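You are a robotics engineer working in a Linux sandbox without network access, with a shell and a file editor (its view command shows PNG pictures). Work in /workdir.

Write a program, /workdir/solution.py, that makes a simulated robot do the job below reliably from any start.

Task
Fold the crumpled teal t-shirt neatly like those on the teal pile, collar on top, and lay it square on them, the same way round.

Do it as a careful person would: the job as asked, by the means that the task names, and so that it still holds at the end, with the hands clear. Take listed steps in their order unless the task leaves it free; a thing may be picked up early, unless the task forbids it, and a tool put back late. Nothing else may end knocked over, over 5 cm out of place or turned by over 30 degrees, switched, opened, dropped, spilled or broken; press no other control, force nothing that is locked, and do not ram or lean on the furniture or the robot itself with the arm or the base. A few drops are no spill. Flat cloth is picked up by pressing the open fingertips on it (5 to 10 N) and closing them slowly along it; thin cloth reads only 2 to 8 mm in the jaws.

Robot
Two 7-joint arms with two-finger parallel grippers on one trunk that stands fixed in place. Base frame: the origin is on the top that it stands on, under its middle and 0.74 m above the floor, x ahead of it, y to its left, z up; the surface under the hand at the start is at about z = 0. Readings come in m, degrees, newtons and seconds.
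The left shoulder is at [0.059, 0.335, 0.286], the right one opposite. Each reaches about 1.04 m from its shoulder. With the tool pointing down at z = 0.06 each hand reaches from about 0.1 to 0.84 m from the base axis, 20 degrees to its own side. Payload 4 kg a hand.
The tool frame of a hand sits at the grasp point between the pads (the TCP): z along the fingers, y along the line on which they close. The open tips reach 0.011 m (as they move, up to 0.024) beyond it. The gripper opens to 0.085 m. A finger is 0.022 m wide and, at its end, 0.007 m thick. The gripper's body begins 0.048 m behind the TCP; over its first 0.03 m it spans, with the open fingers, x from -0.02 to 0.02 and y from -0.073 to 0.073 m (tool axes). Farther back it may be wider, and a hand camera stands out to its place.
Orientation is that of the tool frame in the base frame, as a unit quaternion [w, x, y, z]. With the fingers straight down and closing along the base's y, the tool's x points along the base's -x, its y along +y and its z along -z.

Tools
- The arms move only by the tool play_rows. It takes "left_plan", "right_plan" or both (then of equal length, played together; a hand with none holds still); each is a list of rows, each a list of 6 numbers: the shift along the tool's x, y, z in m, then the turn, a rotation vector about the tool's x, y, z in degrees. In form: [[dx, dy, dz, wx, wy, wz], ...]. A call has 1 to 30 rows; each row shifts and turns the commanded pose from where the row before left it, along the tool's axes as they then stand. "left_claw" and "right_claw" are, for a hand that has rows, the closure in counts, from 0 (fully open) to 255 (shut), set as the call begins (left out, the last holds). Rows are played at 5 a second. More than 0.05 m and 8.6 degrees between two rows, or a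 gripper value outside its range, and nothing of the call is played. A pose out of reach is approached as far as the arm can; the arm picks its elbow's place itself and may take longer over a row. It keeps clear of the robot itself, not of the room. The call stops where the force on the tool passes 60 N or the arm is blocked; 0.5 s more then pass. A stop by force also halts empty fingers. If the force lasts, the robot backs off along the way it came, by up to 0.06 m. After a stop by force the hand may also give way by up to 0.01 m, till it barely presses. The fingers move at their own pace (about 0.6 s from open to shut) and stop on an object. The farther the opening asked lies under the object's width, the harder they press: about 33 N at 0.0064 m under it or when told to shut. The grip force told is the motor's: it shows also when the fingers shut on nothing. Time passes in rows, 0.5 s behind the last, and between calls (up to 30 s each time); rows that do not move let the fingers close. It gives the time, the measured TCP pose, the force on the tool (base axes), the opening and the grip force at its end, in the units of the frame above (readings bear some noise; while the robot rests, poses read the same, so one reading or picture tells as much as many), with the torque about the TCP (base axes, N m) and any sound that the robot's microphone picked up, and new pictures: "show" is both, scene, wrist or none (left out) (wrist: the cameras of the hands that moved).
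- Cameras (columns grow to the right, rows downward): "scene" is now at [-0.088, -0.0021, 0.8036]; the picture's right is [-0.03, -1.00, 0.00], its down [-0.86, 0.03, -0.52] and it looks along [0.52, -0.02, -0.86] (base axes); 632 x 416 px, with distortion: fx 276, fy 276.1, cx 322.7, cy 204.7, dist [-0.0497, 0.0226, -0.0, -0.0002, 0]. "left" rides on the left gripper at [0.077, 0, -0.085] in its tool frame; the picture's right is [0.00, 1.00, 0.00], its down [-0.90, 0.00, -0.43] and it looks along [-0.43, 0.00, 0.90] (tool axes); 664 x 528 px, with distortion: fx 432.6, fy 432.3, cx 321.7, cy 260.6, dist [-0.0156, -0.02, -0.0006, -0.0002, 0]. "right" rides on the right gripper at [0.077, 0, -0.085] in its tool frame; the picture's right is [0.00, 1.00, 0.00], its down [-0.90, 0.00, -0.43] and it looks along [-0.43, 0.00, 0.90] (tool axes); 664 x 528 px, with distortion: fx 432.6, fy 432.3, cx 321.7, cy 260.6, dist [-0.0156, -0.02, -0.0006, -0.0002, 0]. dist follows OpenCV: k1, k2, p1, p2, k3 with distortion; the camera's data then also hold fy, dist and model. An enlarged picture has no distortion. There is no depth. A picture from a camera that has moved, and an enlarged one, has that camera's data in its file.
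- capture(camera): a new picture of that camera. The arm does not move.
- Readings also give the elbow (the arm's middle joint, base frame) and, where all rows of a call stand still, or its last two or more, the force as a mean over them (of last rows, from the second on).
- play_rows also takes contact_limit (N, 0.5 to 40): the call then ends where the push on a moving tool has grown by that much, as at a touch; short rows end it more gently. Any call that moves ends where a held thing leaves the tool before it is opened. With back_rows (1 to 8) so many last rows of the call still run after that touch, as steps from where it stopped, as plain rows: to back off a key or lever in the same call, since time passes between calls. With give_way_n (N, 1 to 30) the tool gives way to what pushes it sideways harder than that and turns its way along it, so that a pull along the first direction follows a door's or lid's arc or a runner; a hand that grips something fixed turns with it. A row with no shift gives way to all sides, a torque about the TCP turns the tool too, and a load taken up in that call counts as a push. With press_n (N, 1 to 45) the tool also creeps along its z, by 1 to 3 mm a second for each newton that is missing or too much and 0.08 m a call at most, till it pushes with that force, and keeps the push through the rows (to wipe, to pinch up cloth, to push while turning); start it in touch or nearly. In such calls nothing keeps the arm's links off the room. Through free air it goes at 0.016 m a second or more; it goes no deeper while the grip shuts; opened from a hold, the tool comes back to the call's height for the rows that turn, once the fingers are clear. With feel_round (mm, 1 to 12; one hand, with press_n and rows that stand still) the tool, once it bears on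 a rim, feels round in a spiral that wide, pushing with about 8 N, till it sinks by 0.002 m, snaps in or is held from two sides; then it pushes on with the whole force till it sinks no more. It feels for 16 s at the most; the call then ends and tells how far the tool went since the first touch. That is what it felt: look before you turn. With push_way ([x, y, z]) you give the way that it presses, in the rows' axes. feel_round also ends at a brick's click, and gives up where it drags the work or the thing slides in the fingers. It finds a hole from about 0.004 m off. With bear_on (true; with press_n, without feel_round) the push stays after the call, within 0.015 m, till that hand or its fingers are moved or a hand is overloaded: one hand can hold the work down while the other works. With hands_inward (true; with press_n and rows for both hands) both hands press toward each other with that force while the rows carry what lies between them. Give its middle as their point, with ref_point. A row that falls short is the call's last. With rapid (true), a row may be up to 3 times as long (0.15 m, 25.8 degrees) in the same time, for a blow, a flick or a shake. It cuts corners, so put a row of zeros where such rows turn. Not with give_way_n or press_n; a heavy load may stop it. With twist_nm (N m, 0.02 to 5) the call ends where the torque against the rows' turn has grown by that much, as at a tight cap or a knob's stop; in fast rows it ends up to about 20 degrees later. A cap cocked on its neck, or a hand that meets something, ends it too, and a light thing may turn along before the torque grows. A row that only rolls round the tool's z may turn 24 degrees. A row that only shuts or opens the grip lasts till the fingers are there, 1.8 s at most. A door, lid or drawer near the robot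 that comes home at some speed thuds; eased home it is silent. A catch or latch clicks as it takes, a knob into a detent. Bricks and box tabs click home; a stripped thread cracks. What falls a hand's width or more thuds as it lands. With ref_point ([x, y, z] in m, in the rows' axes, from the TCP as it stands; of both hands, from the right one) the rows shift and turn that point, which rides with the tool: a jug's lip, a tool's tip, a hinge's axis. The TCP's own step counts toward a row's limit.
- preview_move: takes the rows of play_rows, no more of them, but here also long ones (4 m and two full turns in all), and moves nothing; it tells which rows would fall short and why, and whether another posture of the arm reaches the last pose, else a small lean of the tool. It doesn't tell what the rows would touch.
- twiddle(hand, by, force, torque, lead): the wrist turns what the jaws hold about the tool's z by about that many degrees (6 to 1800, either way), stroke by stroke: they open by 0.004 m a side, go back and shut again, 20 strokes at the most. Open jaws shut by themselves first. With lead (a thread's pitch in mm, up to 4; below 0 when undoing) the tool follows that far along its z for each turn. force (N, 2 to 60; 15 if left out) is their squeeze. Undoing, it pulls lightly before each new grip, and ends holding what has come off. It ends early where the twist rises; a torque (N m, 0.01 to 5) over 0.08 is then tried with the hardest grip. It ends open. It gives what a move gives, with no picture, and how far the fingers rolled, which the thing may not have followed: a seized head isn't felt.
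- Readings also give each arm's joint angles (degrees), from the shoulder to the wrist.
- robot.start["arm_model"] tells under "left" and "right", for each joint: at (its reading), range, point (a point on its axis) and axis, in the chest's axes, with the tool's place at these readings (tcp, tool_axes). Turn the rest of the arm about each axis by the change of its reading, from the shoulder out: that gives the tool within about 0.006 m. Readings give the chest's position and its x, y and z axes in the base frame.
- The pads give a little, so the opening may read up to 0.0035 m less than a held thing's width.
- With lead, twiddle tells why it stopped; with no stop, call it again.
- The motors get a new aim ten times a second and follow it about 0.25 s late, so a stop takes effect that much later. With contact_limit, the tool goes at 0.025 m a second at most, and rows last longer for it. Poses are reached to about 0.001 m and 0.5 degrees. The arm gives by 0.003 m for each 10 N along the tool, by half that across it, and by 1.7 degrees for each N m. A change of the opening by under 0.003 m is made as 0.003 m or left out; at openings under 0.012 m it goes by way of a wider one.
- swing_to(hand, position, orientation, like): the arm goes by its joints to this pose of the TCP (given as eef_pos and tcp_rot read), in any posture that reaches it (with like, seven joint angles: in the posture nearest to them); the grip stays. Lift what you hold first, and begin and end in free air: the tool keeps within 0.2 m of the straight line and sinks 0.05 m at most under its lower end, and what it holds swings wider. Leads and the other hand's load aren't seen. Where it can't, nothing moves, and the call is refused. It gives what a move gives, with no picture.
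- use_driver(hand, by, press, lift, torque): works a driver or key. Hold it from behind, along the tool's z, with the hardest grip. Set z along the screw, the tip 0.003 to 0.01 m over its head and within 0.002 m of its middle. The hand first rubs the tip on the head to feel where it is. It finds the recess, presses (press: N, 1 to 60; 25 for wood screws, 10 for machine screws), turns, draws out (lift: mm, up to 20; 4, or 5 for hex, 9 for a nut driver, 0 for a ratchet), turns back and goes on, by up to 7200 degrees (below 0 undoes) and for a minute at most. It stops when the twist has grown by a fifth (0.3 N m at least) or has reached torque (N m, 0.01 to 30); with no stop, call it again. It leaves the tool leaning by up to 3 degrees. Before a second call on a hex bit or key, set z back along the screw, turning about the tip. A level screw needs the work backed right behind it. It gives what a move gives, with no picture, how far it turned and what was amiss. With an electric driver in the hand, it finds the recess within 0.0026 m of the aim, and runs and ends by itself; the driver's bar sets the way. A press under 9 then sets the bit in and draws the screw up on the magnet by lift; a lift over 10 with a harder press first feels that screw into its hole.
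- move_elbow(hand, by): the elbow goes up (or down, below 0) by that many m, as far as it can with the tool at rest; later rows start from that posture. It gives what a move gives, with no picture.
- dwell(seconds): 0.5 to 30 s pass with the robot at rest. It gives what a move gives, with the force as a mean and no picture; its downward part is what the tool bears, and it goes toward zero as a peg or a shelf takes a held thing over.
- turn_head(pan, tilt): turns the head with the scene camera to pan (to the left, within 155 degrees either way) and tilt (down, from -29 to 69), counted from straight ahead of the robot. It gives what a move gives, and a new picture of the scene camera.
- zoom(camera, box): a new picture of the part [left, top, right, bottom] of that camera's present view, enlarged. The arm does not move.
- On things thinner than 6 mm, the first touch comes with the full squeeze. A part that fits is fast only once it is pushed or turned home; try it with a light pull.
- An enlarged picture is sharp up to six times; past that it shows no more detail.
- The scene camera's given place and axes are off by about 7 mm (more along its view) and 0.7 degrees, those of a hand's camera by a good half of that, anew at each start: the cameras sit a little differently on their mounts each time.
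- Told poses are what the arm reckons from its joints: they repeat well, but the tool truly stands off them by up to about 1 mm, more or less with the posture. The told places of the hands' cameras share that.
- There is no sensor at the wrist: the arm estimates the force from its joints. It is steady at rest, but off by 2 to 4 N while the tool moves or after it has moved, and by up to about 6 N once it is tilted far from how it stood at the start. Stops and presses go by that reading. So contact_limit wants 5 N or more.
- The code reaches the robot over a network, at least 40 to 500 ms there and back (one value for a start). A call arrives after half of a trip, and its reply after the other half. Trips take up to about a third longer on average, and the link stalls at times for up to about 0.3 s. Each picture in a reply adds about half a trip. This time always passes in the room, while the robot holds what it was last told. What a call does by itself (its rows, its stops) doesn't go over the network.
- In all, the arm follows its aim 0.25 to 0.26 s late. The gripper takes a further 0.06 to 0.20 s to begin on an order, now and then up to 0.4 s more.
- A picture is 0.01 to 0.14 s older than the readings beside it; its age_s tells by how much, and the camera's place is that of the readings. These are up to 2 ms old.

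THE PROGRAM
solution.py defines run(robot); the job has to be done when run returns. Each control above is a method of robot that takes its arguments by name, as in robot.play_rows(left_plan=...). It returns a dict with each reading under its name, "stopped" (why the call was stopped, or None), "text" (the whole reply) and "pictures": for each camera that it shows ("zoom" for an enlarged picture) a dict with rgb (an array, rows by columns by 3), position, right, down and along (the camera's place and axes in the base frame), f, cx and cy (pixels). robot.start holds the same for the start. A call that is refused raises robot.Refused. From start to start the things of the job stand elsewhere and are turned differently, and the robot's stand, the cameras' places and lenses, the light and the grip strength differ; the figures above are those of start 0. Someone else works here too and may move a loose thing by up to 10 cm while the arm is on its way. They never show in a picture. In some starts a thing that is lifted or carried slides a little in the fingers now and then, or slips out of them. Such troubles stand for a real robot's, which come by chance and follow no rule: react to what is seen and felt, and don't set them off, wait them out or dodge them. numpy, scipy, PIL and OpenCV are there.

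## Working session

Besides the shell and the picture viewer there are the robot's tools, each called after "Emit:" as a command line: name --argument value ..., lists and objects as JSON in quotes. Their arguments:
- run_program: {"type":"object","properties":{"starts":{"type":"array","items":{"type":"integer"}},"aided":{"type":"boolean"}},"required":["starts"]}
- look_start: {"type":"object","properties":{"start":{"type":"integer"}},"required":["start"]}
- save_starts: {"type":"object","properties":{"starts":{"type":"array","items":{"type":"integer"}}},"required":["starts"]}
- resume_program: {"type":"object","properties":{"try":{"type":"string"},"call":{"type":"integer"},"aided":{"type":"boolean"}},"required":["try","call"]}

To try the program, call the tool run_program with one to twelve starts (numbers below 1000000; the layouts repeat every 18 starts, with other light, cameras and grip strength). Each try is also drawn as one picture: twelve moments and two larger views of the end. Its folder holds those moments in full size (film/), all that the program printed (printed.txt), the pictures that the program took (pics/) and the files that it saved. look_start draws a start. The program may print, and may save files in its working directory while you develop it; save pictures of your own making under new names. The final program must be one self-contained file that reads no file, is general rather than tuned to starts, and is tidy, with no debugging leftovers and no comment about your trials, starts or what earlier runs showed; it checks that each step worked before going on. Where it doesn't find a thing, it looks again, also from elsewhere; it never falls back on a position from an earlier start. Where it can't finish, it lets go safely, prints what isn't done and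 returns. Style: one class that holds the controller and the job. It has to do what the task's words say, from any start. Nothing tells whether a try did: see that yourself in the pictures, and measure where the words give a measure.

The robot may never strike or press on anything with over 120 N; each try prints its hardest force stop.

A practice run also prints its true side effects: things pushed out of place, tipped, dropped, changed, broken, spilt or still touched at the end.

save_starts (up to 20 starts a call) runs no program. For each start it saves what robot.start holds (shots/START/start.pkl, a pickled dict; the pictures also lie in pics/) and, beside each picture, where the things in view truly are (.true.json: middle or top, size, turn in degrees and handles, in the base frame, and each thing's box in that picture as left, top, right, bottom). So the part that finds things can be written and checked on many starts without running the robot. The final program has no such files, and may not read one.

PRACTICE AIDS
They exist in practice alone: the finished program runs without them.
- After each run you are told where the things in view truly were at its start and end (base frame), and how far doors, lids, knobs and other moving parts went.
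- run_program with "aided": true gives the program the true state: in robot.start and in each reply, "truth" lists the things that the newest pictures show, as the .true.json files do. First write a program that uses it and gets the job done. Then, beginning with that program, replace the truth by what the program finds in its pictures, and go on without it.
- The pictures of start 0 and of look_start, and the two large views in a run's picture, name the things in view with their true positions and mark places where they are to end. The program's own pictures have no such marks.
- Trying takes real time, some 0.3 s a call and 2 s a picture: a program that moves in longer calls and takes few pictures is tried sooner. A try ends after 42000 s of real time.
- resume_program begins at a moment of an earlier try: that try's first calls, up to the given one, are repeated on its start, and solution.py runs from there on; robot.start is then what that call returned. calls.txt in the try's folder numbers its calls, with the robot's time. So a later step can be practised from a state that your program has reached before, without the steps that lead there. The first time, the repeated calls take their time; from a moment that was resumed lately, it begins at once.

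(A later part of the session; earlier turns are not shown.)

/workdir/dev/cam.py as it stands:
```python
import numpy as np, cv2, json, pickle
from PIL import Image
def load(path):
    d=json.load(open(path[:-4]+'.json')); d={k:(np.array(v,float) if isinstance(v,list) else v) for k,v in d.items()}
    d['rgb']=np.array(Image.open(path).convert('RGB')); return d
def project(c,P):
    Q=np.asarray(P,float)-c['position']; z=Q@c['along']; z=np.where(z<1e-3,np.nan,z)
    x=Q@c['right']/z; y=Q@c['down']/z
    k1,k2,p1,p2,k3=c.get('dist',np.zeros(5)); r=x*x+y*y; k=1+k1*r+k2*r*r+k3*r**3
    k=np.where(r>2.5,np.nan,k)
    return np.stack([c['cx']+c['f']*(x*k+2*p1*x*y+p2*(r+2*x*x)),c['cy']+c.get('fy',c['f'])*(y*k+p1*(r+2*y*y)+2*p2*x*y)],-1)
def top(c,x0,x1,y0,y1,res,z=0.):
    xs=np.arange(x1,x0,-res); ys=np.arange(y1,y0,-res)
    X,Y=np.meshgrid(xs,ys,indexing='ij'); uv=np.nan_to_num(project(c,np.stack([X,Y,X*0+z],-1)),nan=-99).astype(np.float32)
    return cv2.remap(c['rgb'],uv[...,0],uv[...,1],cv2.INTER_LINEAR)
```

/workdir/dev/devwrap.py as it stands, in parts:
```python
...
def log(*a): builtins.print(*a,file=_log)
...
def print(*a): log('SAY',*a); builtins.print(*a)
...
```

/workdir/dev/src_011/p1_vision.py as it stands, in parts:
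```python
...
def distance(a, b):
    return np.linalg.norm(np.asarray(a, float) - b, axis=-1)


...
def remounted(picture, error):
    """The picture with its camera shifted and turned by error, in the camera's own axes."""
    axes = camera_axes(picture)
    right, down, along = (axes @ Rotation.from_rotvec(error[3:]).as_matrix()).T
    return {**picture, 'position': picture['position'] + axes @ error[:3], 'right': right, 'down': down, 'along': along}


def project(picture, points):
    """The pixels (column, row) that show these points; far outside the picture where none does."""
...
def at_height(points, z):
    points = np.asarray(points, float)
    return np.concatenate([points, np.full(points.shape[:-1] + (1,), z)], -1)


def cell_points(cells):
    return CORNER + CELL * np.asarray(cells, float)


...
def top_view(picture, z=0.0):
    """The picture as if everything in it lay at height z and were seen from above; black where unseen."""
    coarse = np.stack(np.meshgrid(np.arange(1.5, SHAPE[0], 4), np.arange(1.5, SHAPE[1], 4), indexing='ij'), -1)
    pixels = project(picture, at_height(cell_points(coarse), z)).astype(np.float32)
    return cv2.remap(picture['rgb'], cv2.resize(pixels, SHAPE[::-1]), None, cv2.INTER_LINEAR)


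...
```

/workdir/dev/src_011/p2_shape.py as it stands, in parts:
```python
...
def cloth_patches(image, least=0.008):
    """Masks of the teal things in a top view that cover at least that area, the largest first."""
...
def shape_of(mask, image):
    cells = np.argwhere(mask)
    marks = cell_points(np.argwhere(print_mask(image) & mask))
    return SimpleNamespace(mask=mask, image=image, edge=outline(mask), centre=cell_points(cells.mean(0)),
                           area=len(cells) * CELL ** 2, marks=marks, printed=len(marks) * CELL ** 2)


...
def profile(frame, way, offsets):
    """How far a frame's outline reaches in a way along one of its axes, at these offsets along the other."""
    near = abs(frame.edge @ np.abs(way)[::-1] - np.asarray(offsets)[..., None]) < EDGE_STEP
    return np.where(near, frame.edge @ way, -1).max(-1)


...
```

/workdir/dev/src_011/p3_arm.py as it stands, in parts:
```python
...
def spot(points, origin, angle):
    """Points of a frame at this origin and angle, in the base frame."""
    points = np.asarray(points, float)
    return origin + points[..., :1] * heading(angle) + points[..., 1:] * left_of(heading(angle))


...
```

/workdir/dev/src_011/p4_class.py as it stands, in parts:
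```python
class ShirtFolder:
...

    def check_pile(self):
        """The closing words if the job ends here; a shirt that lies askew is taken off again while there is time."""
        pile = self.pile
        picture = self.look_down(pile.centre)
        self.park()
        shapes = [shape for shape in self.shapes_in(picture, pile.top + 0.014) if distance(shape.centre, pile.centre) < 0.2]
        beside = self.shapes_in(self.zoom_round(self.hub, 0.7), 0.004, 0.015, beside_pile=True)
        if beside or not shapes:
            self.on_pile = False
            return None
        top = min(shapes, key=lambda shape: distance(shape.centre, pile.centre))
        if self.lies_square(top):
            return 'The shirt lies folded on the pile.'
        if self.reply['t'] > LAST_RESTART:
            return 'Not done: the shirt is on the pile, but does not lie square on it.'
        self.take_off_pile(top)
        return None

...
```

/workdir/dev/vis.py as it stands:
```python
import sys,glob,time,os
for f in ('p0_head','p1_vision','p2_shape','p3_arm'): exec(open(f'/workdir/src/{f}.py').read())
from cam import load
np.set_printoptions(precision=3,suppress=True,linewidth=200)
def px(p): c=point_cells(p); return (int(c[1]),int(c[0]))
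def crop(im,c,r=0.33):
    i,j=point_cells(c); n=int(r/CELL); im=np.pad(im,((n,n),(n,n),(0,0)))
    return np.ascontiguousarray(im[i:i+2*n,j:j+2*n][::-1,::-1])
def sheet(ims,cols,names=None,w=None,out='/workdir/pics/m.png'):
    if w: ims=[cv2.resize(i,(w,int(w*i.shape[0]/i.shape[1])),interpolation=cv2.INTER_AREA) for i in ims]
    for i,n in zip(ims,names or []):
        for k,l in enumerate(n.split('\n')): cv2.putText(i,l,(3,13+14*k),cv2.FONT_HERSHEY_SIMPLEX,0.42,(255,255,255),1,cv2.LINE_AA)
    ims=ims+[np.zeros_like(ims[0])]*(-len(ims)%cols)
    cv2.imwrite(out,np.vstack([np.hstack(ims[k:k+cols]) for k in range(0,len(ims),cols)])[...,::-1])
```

View /workdir/pics/m.png

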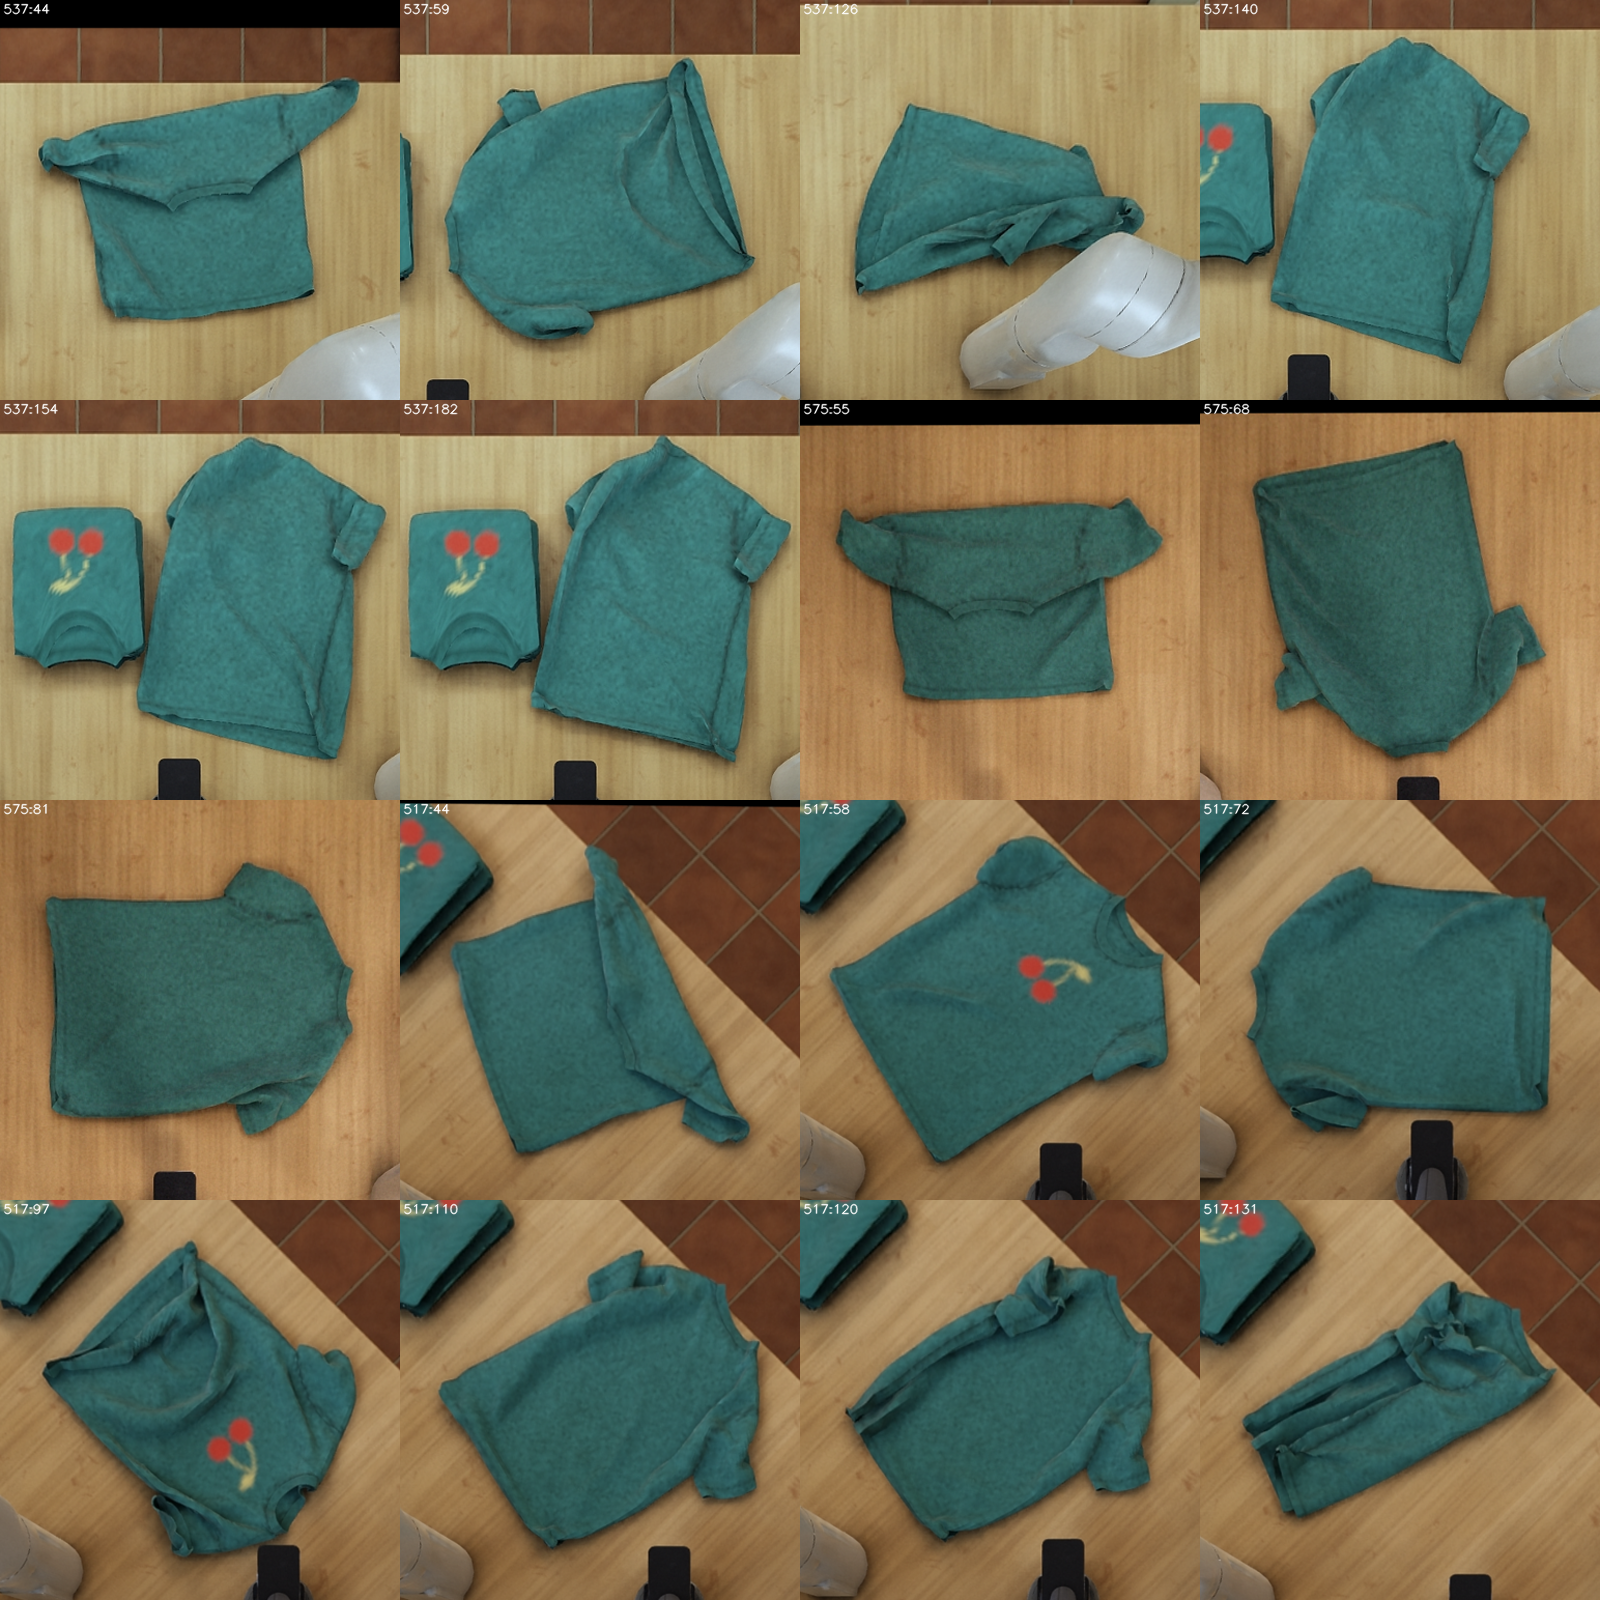

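```bash
cd /workdir/runs; for d in 00[1-7]_* 008_start[0-9]*; do [ -f $d/log.txt ] && echo $d $(grep -o 't=[0-9.]* w=[0-9]*' $d/log.txt | tail -1); done | head -50; ls -d 00[1-5]_* | head -30; grep -h 'SQUARE' 011_start549/log.txt | cut -c1-600; for s in 490 493 522 524 545 549 564 568 579; do echo $s $(grep -h 'SQUARE' 011_start$s/log.txt | grep -o "'top_z': [0-9.]*\|'size': [^]]*"); done; grep -o 't=[0-9.]* w=[0-9]*' 011_start549/log.txt | awk 'NR%6==0' | tr '\n' ' '
```

```text
004_start0 t=74.6 w=1410
004_start108 t=74.7 w=1940
004_start126 t=67.5 w=1567
004_start18 t=73.9 w=1957
004_start36 t=75.7 w=1710
004_start54 t=76.1 w=914
004_start72 t=73.9 w=1029
004_start90 t=73.4 w=1115
005_start0 t=46.4 w=102
005_start13 t=20.4 w=48
005_start15 t=16.7 w=45
005_start2 t=16.4 w=44
005_start4 t=17.0 w=46
006_start0 t=207.9 w=4500
006_start117 t=214.0 w=5208
006_start136 t=203.1 w=4506
006_start155 t=180.9 w=4069
006_start174 t=2073.5 w=41995
006_start19 t=206.0 w=4525
006_start194 t=221.3 w=5758
006_start214 t=190.1 w=4994
006_start39 t=249.7 w=5443
006_start59 t=154.3 w=3307
006_start79 t=223.6 w=5060
006_start98 t=210.6 w=5296
007_start0 t=58.5 w=100
007_start18 t=15.7 w=27
007_start36 t=139.1 w=239
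007_start54 t=20.9 w=36
008_start105 t=287.6 w=6328
008_start125 t=360.9 w=6281
008_start127 t=359.1 w=6378
008_start147 t=364.2 w=5851
008_start167 t=361.6 w=6275
008_start187 t=361.6 w=6273
008_start20 t=362.1 w=5787
008_start208 t=365.3 w=6157
008_start228 t=324.7 w=6327
008_start40 t=308.0 w=6299
008_start60 t=360.8 w=5251
008_start85 t=329.5 w=6308
002_start0
003_start0
003_start18
003_start36
003_start54
004_start0
004_start108
004_start126
004_start18
004_start36
004_start54
004_start72
004_start90
005_start0
005_start13
005_start15
005_start2
005_start4
   SQUARE True {'name': 'teal t-shirt', 'centre': [0.343, 0.345, 0.055], 'corners': [[0.434, 0.435, 0.054], [0.238, 0.429, 0.06], [0.235, 0.256, 0.066], [0.441, 0.262, 0.055]], 'top_z': 0.074, 'own_corners': [[0.249, 0.276, 0.046], [0.242, 0.391, 0.05], [0.33, 0.425, 0.051], [0.296, 0.357, 0.056]], 'lies_open': 0.28, 'neck': [0.231, 0.341, 0.043]}
490 'top_z': 0.078 'top_z': 0.073
493 'top_z': 0.074 'top_z': 0.073
522 'top_z': 0.078 'top_z': 0.077
524 'top_z': 0.081 'top_z': 0.078
545 'top_z': 0.074
549 'top_z': 0.074
564 'top_z': 0.074 'top_z': 0.075
568 'top_z': 0.076
579 'top_z': 0.072
t=28.5 w=57 t=78.1 w=513 t=101.9 w=1266 t=122.4 w=1510 t=141.6 w=2144 t=167.1 w=2629 t=196.2 w=3141 t=214.2 w=3455 t=233.4 w=3769 t=253.3 w=4107 t=280.7 w=4219 t=307.4 w=4908 t=330.9 w=5017 t=343.3 w=5378 
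```

```bash
cd /workdir/dev; cat > t_top.py <<'EOF'
"""t_top.py run start.. : hand-camera top views of strip and packet"""
import sys,re,glob,pickle
from vis import *
run=sys.argv[1]; ims=[]; names=[]
for st in sys.argv[2:]:
    d=f'/workdir/runs/{run}_start{st}'
    M=pickle.load(open(d+'/mounts.pkl','rb')); n={'left':0,'right':0}; step=''
    F={h:sorted(glob.glob(d+f'/pics/*_{h}.png'),key=lambda f:int(f.split('/')[-1].split('_')[0])) for h in n}
    for h in n: F[h]=[f for f in F[h] if not f.split('/')[-1].startswith('000')]
    for ln in open(d+'/log.txt'):
        if ln.startswith('== '): step=ln[3:].strip()
        m=re.match(r"\d+ capture {'camera': '(left|right)'",ln)
        if m: n[m[1]]+=1; f=F[m[1]][n[m[1]]-1]; h=m[1]
        m=re.match(r"\s+FRAME o=\[(.*?)\] a=(\S+) L=(\S+)",ln)
        if m and step=='fold_hem':
            o=np.array(m[1].split(),float); a=float(m[2]); p=remounted(load(f),M[h])
            u,v=np.meshgrid(np.linspace(.14,-.14,400),np.linspace(.25,-.03,400)); q=project(p,at_height(spot(np.stack([v,u],-1),o,a),.015)).astype(np.float32)
            ims.append(cv2.remap(p['rgb'],q,None,cv2.INTER_CUBIC)); names.append(st)
sheet(ims,4,names)
EOF
python3 t_top.py 011 490 493 522 524 545 549 564 568 579 575
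```

```text
(no output)
```

View /workdir/pics/m.png

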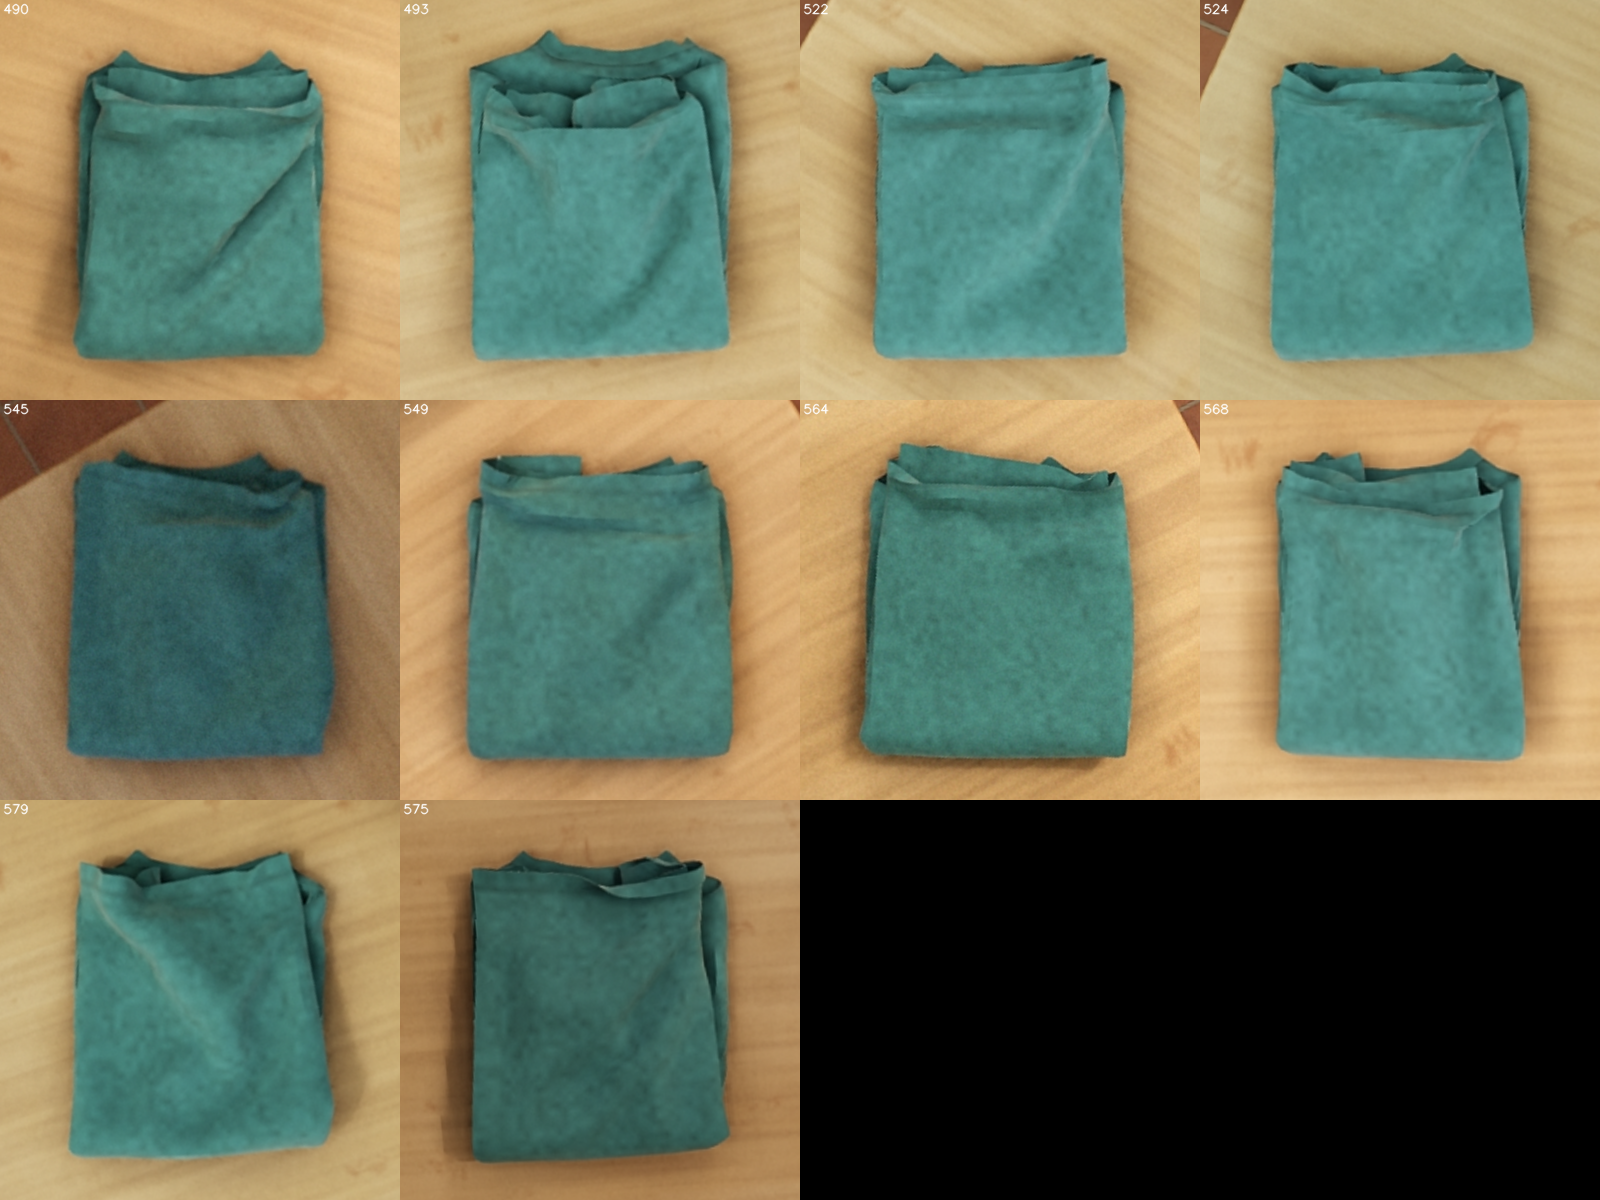

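```bash
cd /workdir/dev; cat > t_lay.py <<'EOF'
import re,glob,sys,numpy as np
for run in sys.argv[1:]:
  for d in sorted(glob.glob(f'/workdir/runs/{run}_start*'),key=lambda d:int(d.split('start')[-1])):
    st=int(d.split('start')[-1]); step=''; out=[]; pr=0; shut=False
    for ln in open(d+'/log.txt'):
        if ln.startswith('== '):
            step=ln[3:].split()[0]
            if step in('draw_out','spread_by_cuff','fold_side','let_go'): out.append({'draw_out':'D','spread_by_cuff':'C','fold_side':'F','let_go':'!'}[step])
        m=re.search(r'LOOK \d+ .*print=(\S+)',ln)
        if m: pr=float(m[1])
        m=re.search(r'FRAME .* a=(\S+) L=(\S+) W=(\S+) neck=(\S+) res=(\S+) .*drop=\[(.*?)\]',ln)
        if m and step=='spread_by_hem':
            a,L,W,n,r=map(float,m.groups()[:5]); dr=max(map(float,m[6].split()))
            f=np.array([(0.432-L)/0.022,(0.316-W)/0.013,r/5.5,dr/40,abs(n)/0.015]); out.append(('^' if pr>2e-4 else '')+f'{min(f.max(),9):.1f}'+'LWmdn'[f.argmax()]+f'@{a:.0f}')
    print(run,st,f'({st%18})',*out)
EOF
python3 t_lay.py 009 010 011
cat > t_pin.py <<'EOF'
import re,glob,sys,numpy as np,collections
D=collections.defaultdict(list)
for run in sys.argv[1:]:
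  for d in sorted(glob.glob(f'/workdir/runs/{run}_start*')):
    step=''; first=True
    for ln in open(d+'/log.txt'):
        if ln.startswith('== '): step=ln[3:].split()[0]; first=True
        H=re.findall(r'[lr]: \[(.*?)\] \[(.*?)\] F\[(.*?)\] o=(\S+)',ln)
        if first and ' n=1 ' in ln and H and all(float(h[3])<0.015 for h in H):
            first=False
            for h in H: D[step].append((round(float(h[3])*1000,1),int(np.hypot(*np.array(h[1].split(),float)[1:])),int(float(h[2].split()[2]))))
for k,v in D.items(): print(k,len(v),' '.join(f'{o}/{l}°/{f}N' for o,l,f in sorted(v)))
EOF
python3 t_pin.py 011; grep -A3 '   hub' ../runs/011_start537/log.txt ../runs/011_start517/log.txt | cut -c1-520
```

```text
009 378 (0) D C 0.9n@-63 F F
009 380 (2) D C 1.0m@56 F F !
009 382 (4) D ^1.0L@-105 2.5n@-105 1.6L@-100 1.1L@-97 F
009 385 (7) D C ^1.2L@88 2.0L@-106 1.6L@-107 0.8L@-103
009 391 (13) D ^0.8n@-60 ^0.8n@-61 ^1.1L@28 2.0L@33 2.0L@57
009 393 (15) D D C ^0.9n@-45 1.8L@-30 2.1L@-79 ! ! D ! D ! D ! D ! D ! D !
009 397 (1) D C C D D D C D
009 404 (8) D C 0.8m@-34 1.4L@-107 F F
009 413 (17) D C 1.3m@105 0.9L@-104 1.5W@-101 F F
009 417 (3) D 1.3m@-104 1.0m@-107 F F
009 419 (5) D C 0.6m@60 F F !
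009 420 (6) D C 0.6m@58 F F !
010 432 (0) D C 0.7m@-62 F F
010 435 (3) D 1.2m@-105 1.4m@-108 0.9m@-102 F F
010 439 (7) D ! C 0.7n@58 F F
010 442 (10) D C 0.7m@-18 0.5n@58 F F
010 451 (1) D C 0.7m@57 F F
010 456 (6) D C 0.7n@-63 F F
010 458 (8) D C 0.4m@-33 F F
010 462 (12) D 0.5n@60 F F
010 470 (2) D C ! 6.9d@-120 4.9n@-123 4.9n@-117 2.8m@-102 4.9n@-116 D C
010 473 (5) D 1.6m@-119 1.5n@-117 ! D 1.2W@-44 F F
010 482 (14) D C ^0.5n@92 1.1n@-107 F F
010 484 (16) D C 0.8m@58 F F
011 490 (4) D C 0.5d@-74 F F
011 493 (7) D C ^0.6m@93 0.9m@-104 F F
011 517 (13) D ^1.2n@-58 1.6n@86 ! ^1.8W@-137 1.9n@-62 F F D
011 522 (0) D 0.6m@-59 F ! F F
011 524 (2) D C 0.7m@-61 F F
011 537 (15) D 2.0m@104 ! ! D ! ! D 2.0m@-17 2.2m@-8 2.4m@-8 3.1m@-9
011 545 (5) D 1.6m@-105 0.8m@-30 F F !
011 549 (9) D C 0.9m@57 F F !
011 564 (6) D C 0.4d@60 F F
011 568 (10) D C 1.2n@-31 0.5n@-91 F F
011 575 (17) D C 2.2m@-169 1.3m@-88 0.7m@-90 F F ! !
011 579 (3) D 1.8m@120 1.0m@-102 0.9m@-105 F F !
draw_out 15 3.2/1°/11N 3.5/0°/10N 4.0/12°/11N 4.3/0°/8N 5.9/0°/10N 5.9/0°/15N 6.0/0°/10N 6.0/0°/10N 6.0/1°/10N 6.4/0°/5N 6.4/14°/16N 6.5/0°/11N 7.2/0°/5N 8.0/0°/8N 8.1/0°/2N
take_far_tip 15 2.3/1°/12N 2.5/1°/13N 2.8/1°/17N 2.9/1°/8N 2.9/1°/10N 3.0/1°/9N 3.1/1°/8N 3.6/1°/11N 3.6/1°/15N 3.8/1°/13N 4.0/0°/12N 4.1/0°/16N 6.4/0°/10N 7.2/1°/13N 8.1/1°/14N
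spread_by_cuff 14 2.3/0°/16N 3.1/0°/12N 3.2/0°/13N 3.2/1°/8N 3.4/1°/12N 3.4/1°/16N 3.5/1°/16N 3.6/0°/12N 3.6/1°/12N 3.6/1°/16N 4.0/11°/18N 4.3/0°/14N 5.9/9°/24N 6.7/12°/22N
spread_by_hem 56 0.0/0°/0N 1.9/20°/2N 2.0/22°/18N 2.3/5°/13N 2.5/12°/9N 2.7/0°/12N 2.7/0°/12N 2.7/0°/22N 2.7/12°/16N 2.8/0°/4N 2.8/0°/7N 2.8/0°/9N 2.8/0°/12N 2.8/0°/15N 2.8/2°/6N 2.8/3°/14N 2.9/0°/16N 2.9/3°/18N 2.9/5°/7N 2.9/6°/16N 3.1/1°/7N 3.2/0°/8N 3.2/0°/9N 3.2/0°/10N 3.2/0°/12N 3.2/0°/12N 3.2/0°/13N 3.2/0°/16N 3.2/1°/4N 3.2/3°/13N 3.2/3°/15N 3.2/6°/3N 3.2/8°/11N 3.2/12°/13N 3.2/12°/19N 3.2/15°/20N 3.2/24°/17N 3.4/3°/15N 3.5/0°/9N 3.5/1°/13N 3.5/1°/14N 3.5/24°/13N 3.5/26°/15N 3.6/0°/11N 3.6/1°/13N 3.6/3°/15N 3.6/12°/13N 4.0/0°/11N 4.0/0°/13N 4.1/0°/7N 4.1/7°/16N 4.2/4°/19N 4.4/19°/15N 5.9/1°/16N 6.0/0°/12N 6.5/11°/18N
fold_side 46 0.0/0°/6N 1.9/0°/11N 1.9/0°/15N 1.9/0°/16N 2.0/0°/11N 2.1/0°/16N 2.3/0°/8N 2.3/12°/17N 2.3/14°/12N 2.4/0°/9N 2.4/0°/12N 2.4/0°/14N 2.4/0°/17N 2.4/0°/20N 2.4/12°/21N 2.4/15°/19N 2.5/0°/10N 2.5/0°/12N 2.5/5°/13N 2.6/0°/14N 2.7/0°/8N 2.7/0°/13N 2.7/1°/16N 2.7/14°/17N 2.8/12°/18N 2.9/0°/14N 2.9/3°/17N 2.9/11°/22N 3.2/0°/10N 3.2/0°/11N 3.2/0°/13N 3.2/0°/14N 3.2/1°/7N 3.2/2°/14N 3.2/8°/12N 3.2/9°/19N 3.5/12°/15N 3.6/3°/19N 3.6/9°/18N 3.6/9°/24N 3.6/12°/21N 4.1/11°/16N 4.2/12°/19N 4.5/3°/17N 4.5/17°/18N 6.7/1°/20N
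fold_hem 22 1.6/0°/11N 2.0/0°/5N 2.7/14°/13N 2.7/17°/14N 2.8/0°/12N 2.8/5°/21N 2.9/3°/12N 2.9/16°/16N 3.2/0°/10N 3.2/1°/15N 3.2/3°/15N 3.2/3°/19N 3.4/3°/10N 3.5/0°/17N 3.6/0°/11N 3.6/3°/16N 3.6/4°/14N 3.6/8°/7N 4.0/0°/14N 4.0/1°/15N 4.1/12°/16N 6.4/2°/16N
put_on_pile 22 0.0/22°/8N 0.0/22°/11N 2.0/19°/15N 2.8/22°/18N 3.8/17°/21N 4.0/16°/11N 4.8/3°/13N 5.3/18°/13N 5.6/6°/15N 5.6/22°/14N 5.7/8°/19N 5.9/2°/10N 6.0/2°/14N 6.4/8°/10N 6.7/15°/13N 6.7/22°/10N 6.8/8°/14N 7.2/2°/14N 7.6/3°/9N 8.0/1°/9N 8.0/1°/16N 8.1/9°/14N
tuck_in 1 4.4/1°/14N
take_off_pile 3 3.5/4°/6N 8.0/0°/15N 8.1/1°/26N
../runs/011_start537/log.txt:   hub [ 0.338 -0.21 ] 
../runs/011_start537/log.txt-   line: [0.51 0.1 ]-135:0.1 [0.1  0.16]-60:0.2 [0.51 0.13]-120:0.2 [0.14 0.1 ]-45:0.2 [0.51 0.15]-105:0.3 
../runs/011_start537/log.txt-   spread: [ 0.21 -0.32]15:1.1 [ 0.22 -0.34]30:1.4 [ 0.24 -0.31]45:2.2 [ 0.49 -0.27]-165:2.3 [ 0.25 -0.3 ]0:2.4 
../runs/011_start537/log.txt-   flat: [ 0.15 -0.09]-15:27.3 [ 0.3  -0.06]-75:31.8 [ 0.4  -0.39]105:90.5 [ 0.35 -0.4 ]90:92.9 [ 0.52 -0.1 ]-165:94.4 [ 0.45 -0.36]120:97.5 [ 0.19 -0.15]0:98.1 [ 0.31 -0.4 ]75:98.4 [ 0.54 -0.24]-180:98.6 [ 0.12 -0.07]-30:100.9 [ 0.19 -0.11]-45:102.3 [ 0.46 -0.09]-120:102.3 [ 0.38 -0.04]-90:102.8 [ 0.55 -0.05]-150:103.2 [ 0.5  -0.12]-135:103.9 [ 0.44 -0.06]-105:104.8
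--
../runs/011_start517/log.txt:   hub [0.288 0.04 ] 
../runs/011_start517/log.txt-   line: [ 0.2  -0.24]60:0.0 [ 0.12 -0.17]45:0.0 [0.59 0.15]-150:0.0 [ 0.21 -0.24]75:0.0 [0.61 0.16]-165:0.1 
../runs/011_start517/log.txt-   spread: [0.44 0.04]135:1.8 [ 0.39 -0.01]120:1.9 [ 0.18 -0.01]30:3.4 [0.41 0.24]-135:3.7 [0.41 0.24]-120:4.2 
../runs/011_start517/log.txt-   flat: [0.21 0.24]-60:16.9 [0.2  0.23]-45:18.8 [ 0.24 -0.16]75:20.2 [0.21 0.21]-75:22.2 [ 0.28 -0.14]90:24.3 [0.44 0.23]-135:94.1 [0.51 0.04]150:94.3 [0.16 0.03]30:95.9 [0.46 0.15]-150:97.0 [ 0.32 -0.11]105:97.1 [ 0.25 -0.07]60:98.1 [0.46 0.05]135:99.1 [ 0.2  -0.01]45:100.9 [0.56 0.06]165:101.4 [0.49 0.09]-165:101.9 [0.12 0.04]15:104.9
```

```bash
cd /workdir/dev; cat > t_fl.py <<'EOF'
import sys,re,glob,pickle
from vis import *
for run in sys.argv[1:]:
  for d in sorted(glob.glob(f'/workdir/runs/{run}_start*')):
    st=d.split('start')[-1]
    M=pickle.load(open(d+'/mounts.pkl','rb')); n={'left':0,'right':0}; step=''; pile=None; done=False; fr={}; op=None; ops=[]
    F={h:sorted(glob.glob(d+f'/pics/*_{h}.png'),key=lambda f:int(f.split('/')[-1].split('_')[0])) for h in n}
    for h in n: F[h]=[f for f in F[h] if not f.split('/')[-1].startswith('000')]
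    for ln in open(d+'/log.txt'):
        if ln.startswith('== '): step=ln[3:].split()[0]; first=True
        H=re.findall(r' o=(\S+) e',ln)
        if ' n=1 ' in ln and len(H)==2 and all(float(h)<0.015 for h in H) and step in('fold_hem','put_on_pile'): ops.append([round(1000*float(h),1) for h in H])
        if ln.startswith('   pile {'): pile=eval(ln[8:ln.index('}')+1])
        m=re.search(r'FRAME .*L=(\S+) .*neck=(\S+) .*left=\[(.*?)\] right=\[(.*?)\]',ln)
        if m: fr[step]=(np.array(m[3].split(),float)+np.array(m[4].split(),float),float(m[1]),float(m[2]))
        m=re.match(r"\d+ capture {'camera': '(left|right)'",ln)
        if m:
            n[m[1]]+=1
            if step=='check_pile' and not done:
                done=True
                p=remounted(load(F[m[1]][n[m[1]]-1]),M[m[1]]); z=pile['top']+0.016; im=top_view(p,z)
                P=min(cloth_patches(im),key=lambda q:distance(cell_points(np.argwhere(q).mean(0)),pile['centre'])); S=shape_of(P,im)
                e=spot(S.edge-pile['origin'],0,-pile['angle']); f=SimpleNamespace(edge=e); at=np.array([.02,.1,.18]); l,r=profile(f,(0,1),at),profile(f,(0,-1),at)
                print(run,st,'strip',fr['fold_side'][0][[0,2,4]].astype(int),'neck',fr['fold_side'][2],'packet',fr['fold_hem'][0][[0,2,4]].astype(int),fr['fold_hem'][1],'final',(1000*(l+r)).round().astype(int),'l',(1000*l).round().astype(int),'r',(1000*r).round().astype(int),'ends',(1000*e[:,0].min()).round(),(1000*(e[:,0].max()-pile['length'])).round(),ops)
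EOF
python3 t_fl.py 009 010 011; grep -n 'def width' -A3 src_010/p4_class.py src_009/p4_class.py
```

```text
009 378 strip [171 177 185] neck -0.002 packet [187 191 198] 0.214 final [177 189 204] l [ 97  99 106] r [81 90 98] ends -3.0 10.0 [[5.1, 4.3], [8.6, 6.2]]
009 380 strip [177 182 190] neck 0.002 packet [194 194 191] 0.215 final [180 202 198] l [85 95 85] r [ 95 106 113] ends -2.0 18.0 [[4.9, 4.2], [8.0, 6.8]]
009 404 strip [165 183 189] neck -0.008 packet [191 187 187] 0.222 final [183 199 205] l [ 94 104 107] r [89 96 98] ends -1.0 11.0 [[4.4, 4.4], [7.6, 7.6]]
009 417 strip [179 180 184] neck -0.004 packet [184 186 193] 0.214 final [177 195 209] l [ 91 103 110] r [86 92 99] ends -2.0 7.0 [[4.0, 4.8], [7.5, 6.8]]
009 419 strip [176 186 190] neck 0.006 packet [199 191 184] 0.218 final [182 211 221] l [ 87  97 102] r [ 95 114 118] ends 6.0 16.0 [[4.3, 5.2], [3.2, 5.2]]
009 420 strip [188 198 200] neck 0.018 packet [209 208 208] 0.218 final [190 200 204] l [93 94 96] r [ 97 106 108] ends -1.0 16.0 [[4.1, 4.3], [5.6, 6.4]]
010 432 strip [159 176 181] neck 0.0 packet [179 178 176] 0.214 final [174 189 204] l [ 82  91 100] r [ 92  98 104] ends 6.0 11.0 [[3.2, 4.4], [7.2, 4.4]]
010 435 strip [159 176 182] neck -0.008 packet [176 178 176] 0.214 final [177 186 193] l [ 90  97 102] r [87 89 90] ends -4.0 10.0 [[3.2, 3.2], [6.6, 5.9]]
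010 439 strip [152 172 178] neck 0.008 packet [177 179 179] 0.214 final [177 190 200] l [89 93 97] r [ 88  96 103] ends 2.0 8.0 [[3.9, 3.7], [6.9, 5.5]]
010 442 strip [167 174 171] neck 0.002 packet [184 180 171] 0.216 final [177 182 195] l [89 88 96] r [89 94 99] ends -0.0 5.0 [[4.6, 3.8], [5.9, 6.6]]
010 451 strip [169 176 175] neck 0.0 packet [182 182 175] 0.214 final [177 188 189] l [87 93 91] r [90 95 98] ends -2.0 9.0 [[3.2, 2.9], [5.8, 6.1]]
010 456 strip [158 171 169] neck -0.008 packet [177 174 164] 0.213 final [168 180 178] l [87 86 88] r [82 94 90] ends -2.0 3.0 [[4.0, 3.2], [6.0, 7.2]]
010 458 strip [166 174 172] neck -0.002 packet [180 176 176] 0.213 final [177 201 223] l [ 90  99 109] r [ 87 102 114] ends 5.0 9.0 [[3.2, 3.6], [8.4, 6.4]]
010 462 strip [172 181 177] neck 0.002 packet [187 182 178] 0.212 final [181 188 197] l [88 87 91] r [ 93 101 105] ends -2.0 4.0 [[3.2, 3.6], [8.0, 6.5]]
010 482 strip [155 171 174] neck -0.016 packet [174 174 175] 0.223 final [171 186 201] l [ 92 103 118] r [79 83 83] ends -4.0 7.0 [[2.8, 2.3], [6.4, 5.5]]
010 484 strip [175 179 179] neck 0.006 packet [192 190 178] 0.216 final [188 201 204] l [ 95 100 100] r [ 93 101 104] ends -0.0 14.0 [[3.8, 3.2], [5.8, 6.1]]
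011 490 strip [163 168 166] neck 0.0 packet [173 168 167] 0.213 final [173 183 182] l [84 94 96] r [88 89 86] ends -22.0 -1.0 [[3.2, 4.0], [6.7, 8.0]]
011 493 strip [154 173 178] neck -0.012 packet [180 178 179] 0.226 final [174 213 238] l [ 87 110 124] r [ 86 103 113] ends -4.0 21.0 [[6.4, 2.0], [7.6, 2.8]]
011 522 strip [165 171 174] neck -0.006 packet [176 171 174] 0.211 final [178 194 221] l [ 91 104 117] r [ 87  89 104] ends 1.0 9.0 [[3.6, 4.0], [6.8, 4.0]]
011 524 strip [148 169 179] neck 0.014 packet [183 178 178] 0.211 final [174 211 246] l [ 84 109 130] r [ 90 102 116] ends 2.0 19.0 [[2.9, 3.2], [5.6, 2.0]]
011 545 strip [156 175 179] neck 0.004 packet [180 179 174] 0.213 final [175 191 211] l [ 86  99 110] r [ 89  93 101] ends -8.0 8.0 [[2.7, 3.2], [8.0, 6.0]]
011 549 strip [165 181 182] neck 0.002 packet [185 181 175] 0.211 final [175 186 195] l [ 87  94 101] r [88 92 94] ends -1.0 5.0 [[3.5, 4.1], [8.1, 6.7]]
011 564 strip [161 181 177] neck 0.01 packet [187 186 178] 0.218 final [180 201 215] l [ 85  95 104] r [ 95 106 111] ends -5.0 -3.0 [[3.4, 2.7], [5.7, 5.3]]
011 568 strip [162 170 168] neck 0.0 packet [173 167 170] 0.214 final [165 181 198] l [82 90 97] r [ 83  91 101] ends -1.0 6.0 [[2.8, 3.6], [4.8, 5.6]]
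011 579 strip [153 173 172] neck -0.004 packet [182 175 173] 0.213 final [182 203 220] l [ 90 110 126] r [91 93 95] ends 5.0 12.0 [[2.9, 3.2], [6.4, 3.8]]
src_010/p4_class.py:27:    def width(self):
src_010/p4_class.py-28-        """The width to fold the shirt to; it spreads a little as it is laid on the pile."""
src_010/p4_class.py-29-        return self.pile.width - 0.008
src_010/p4_class.py-30-
```

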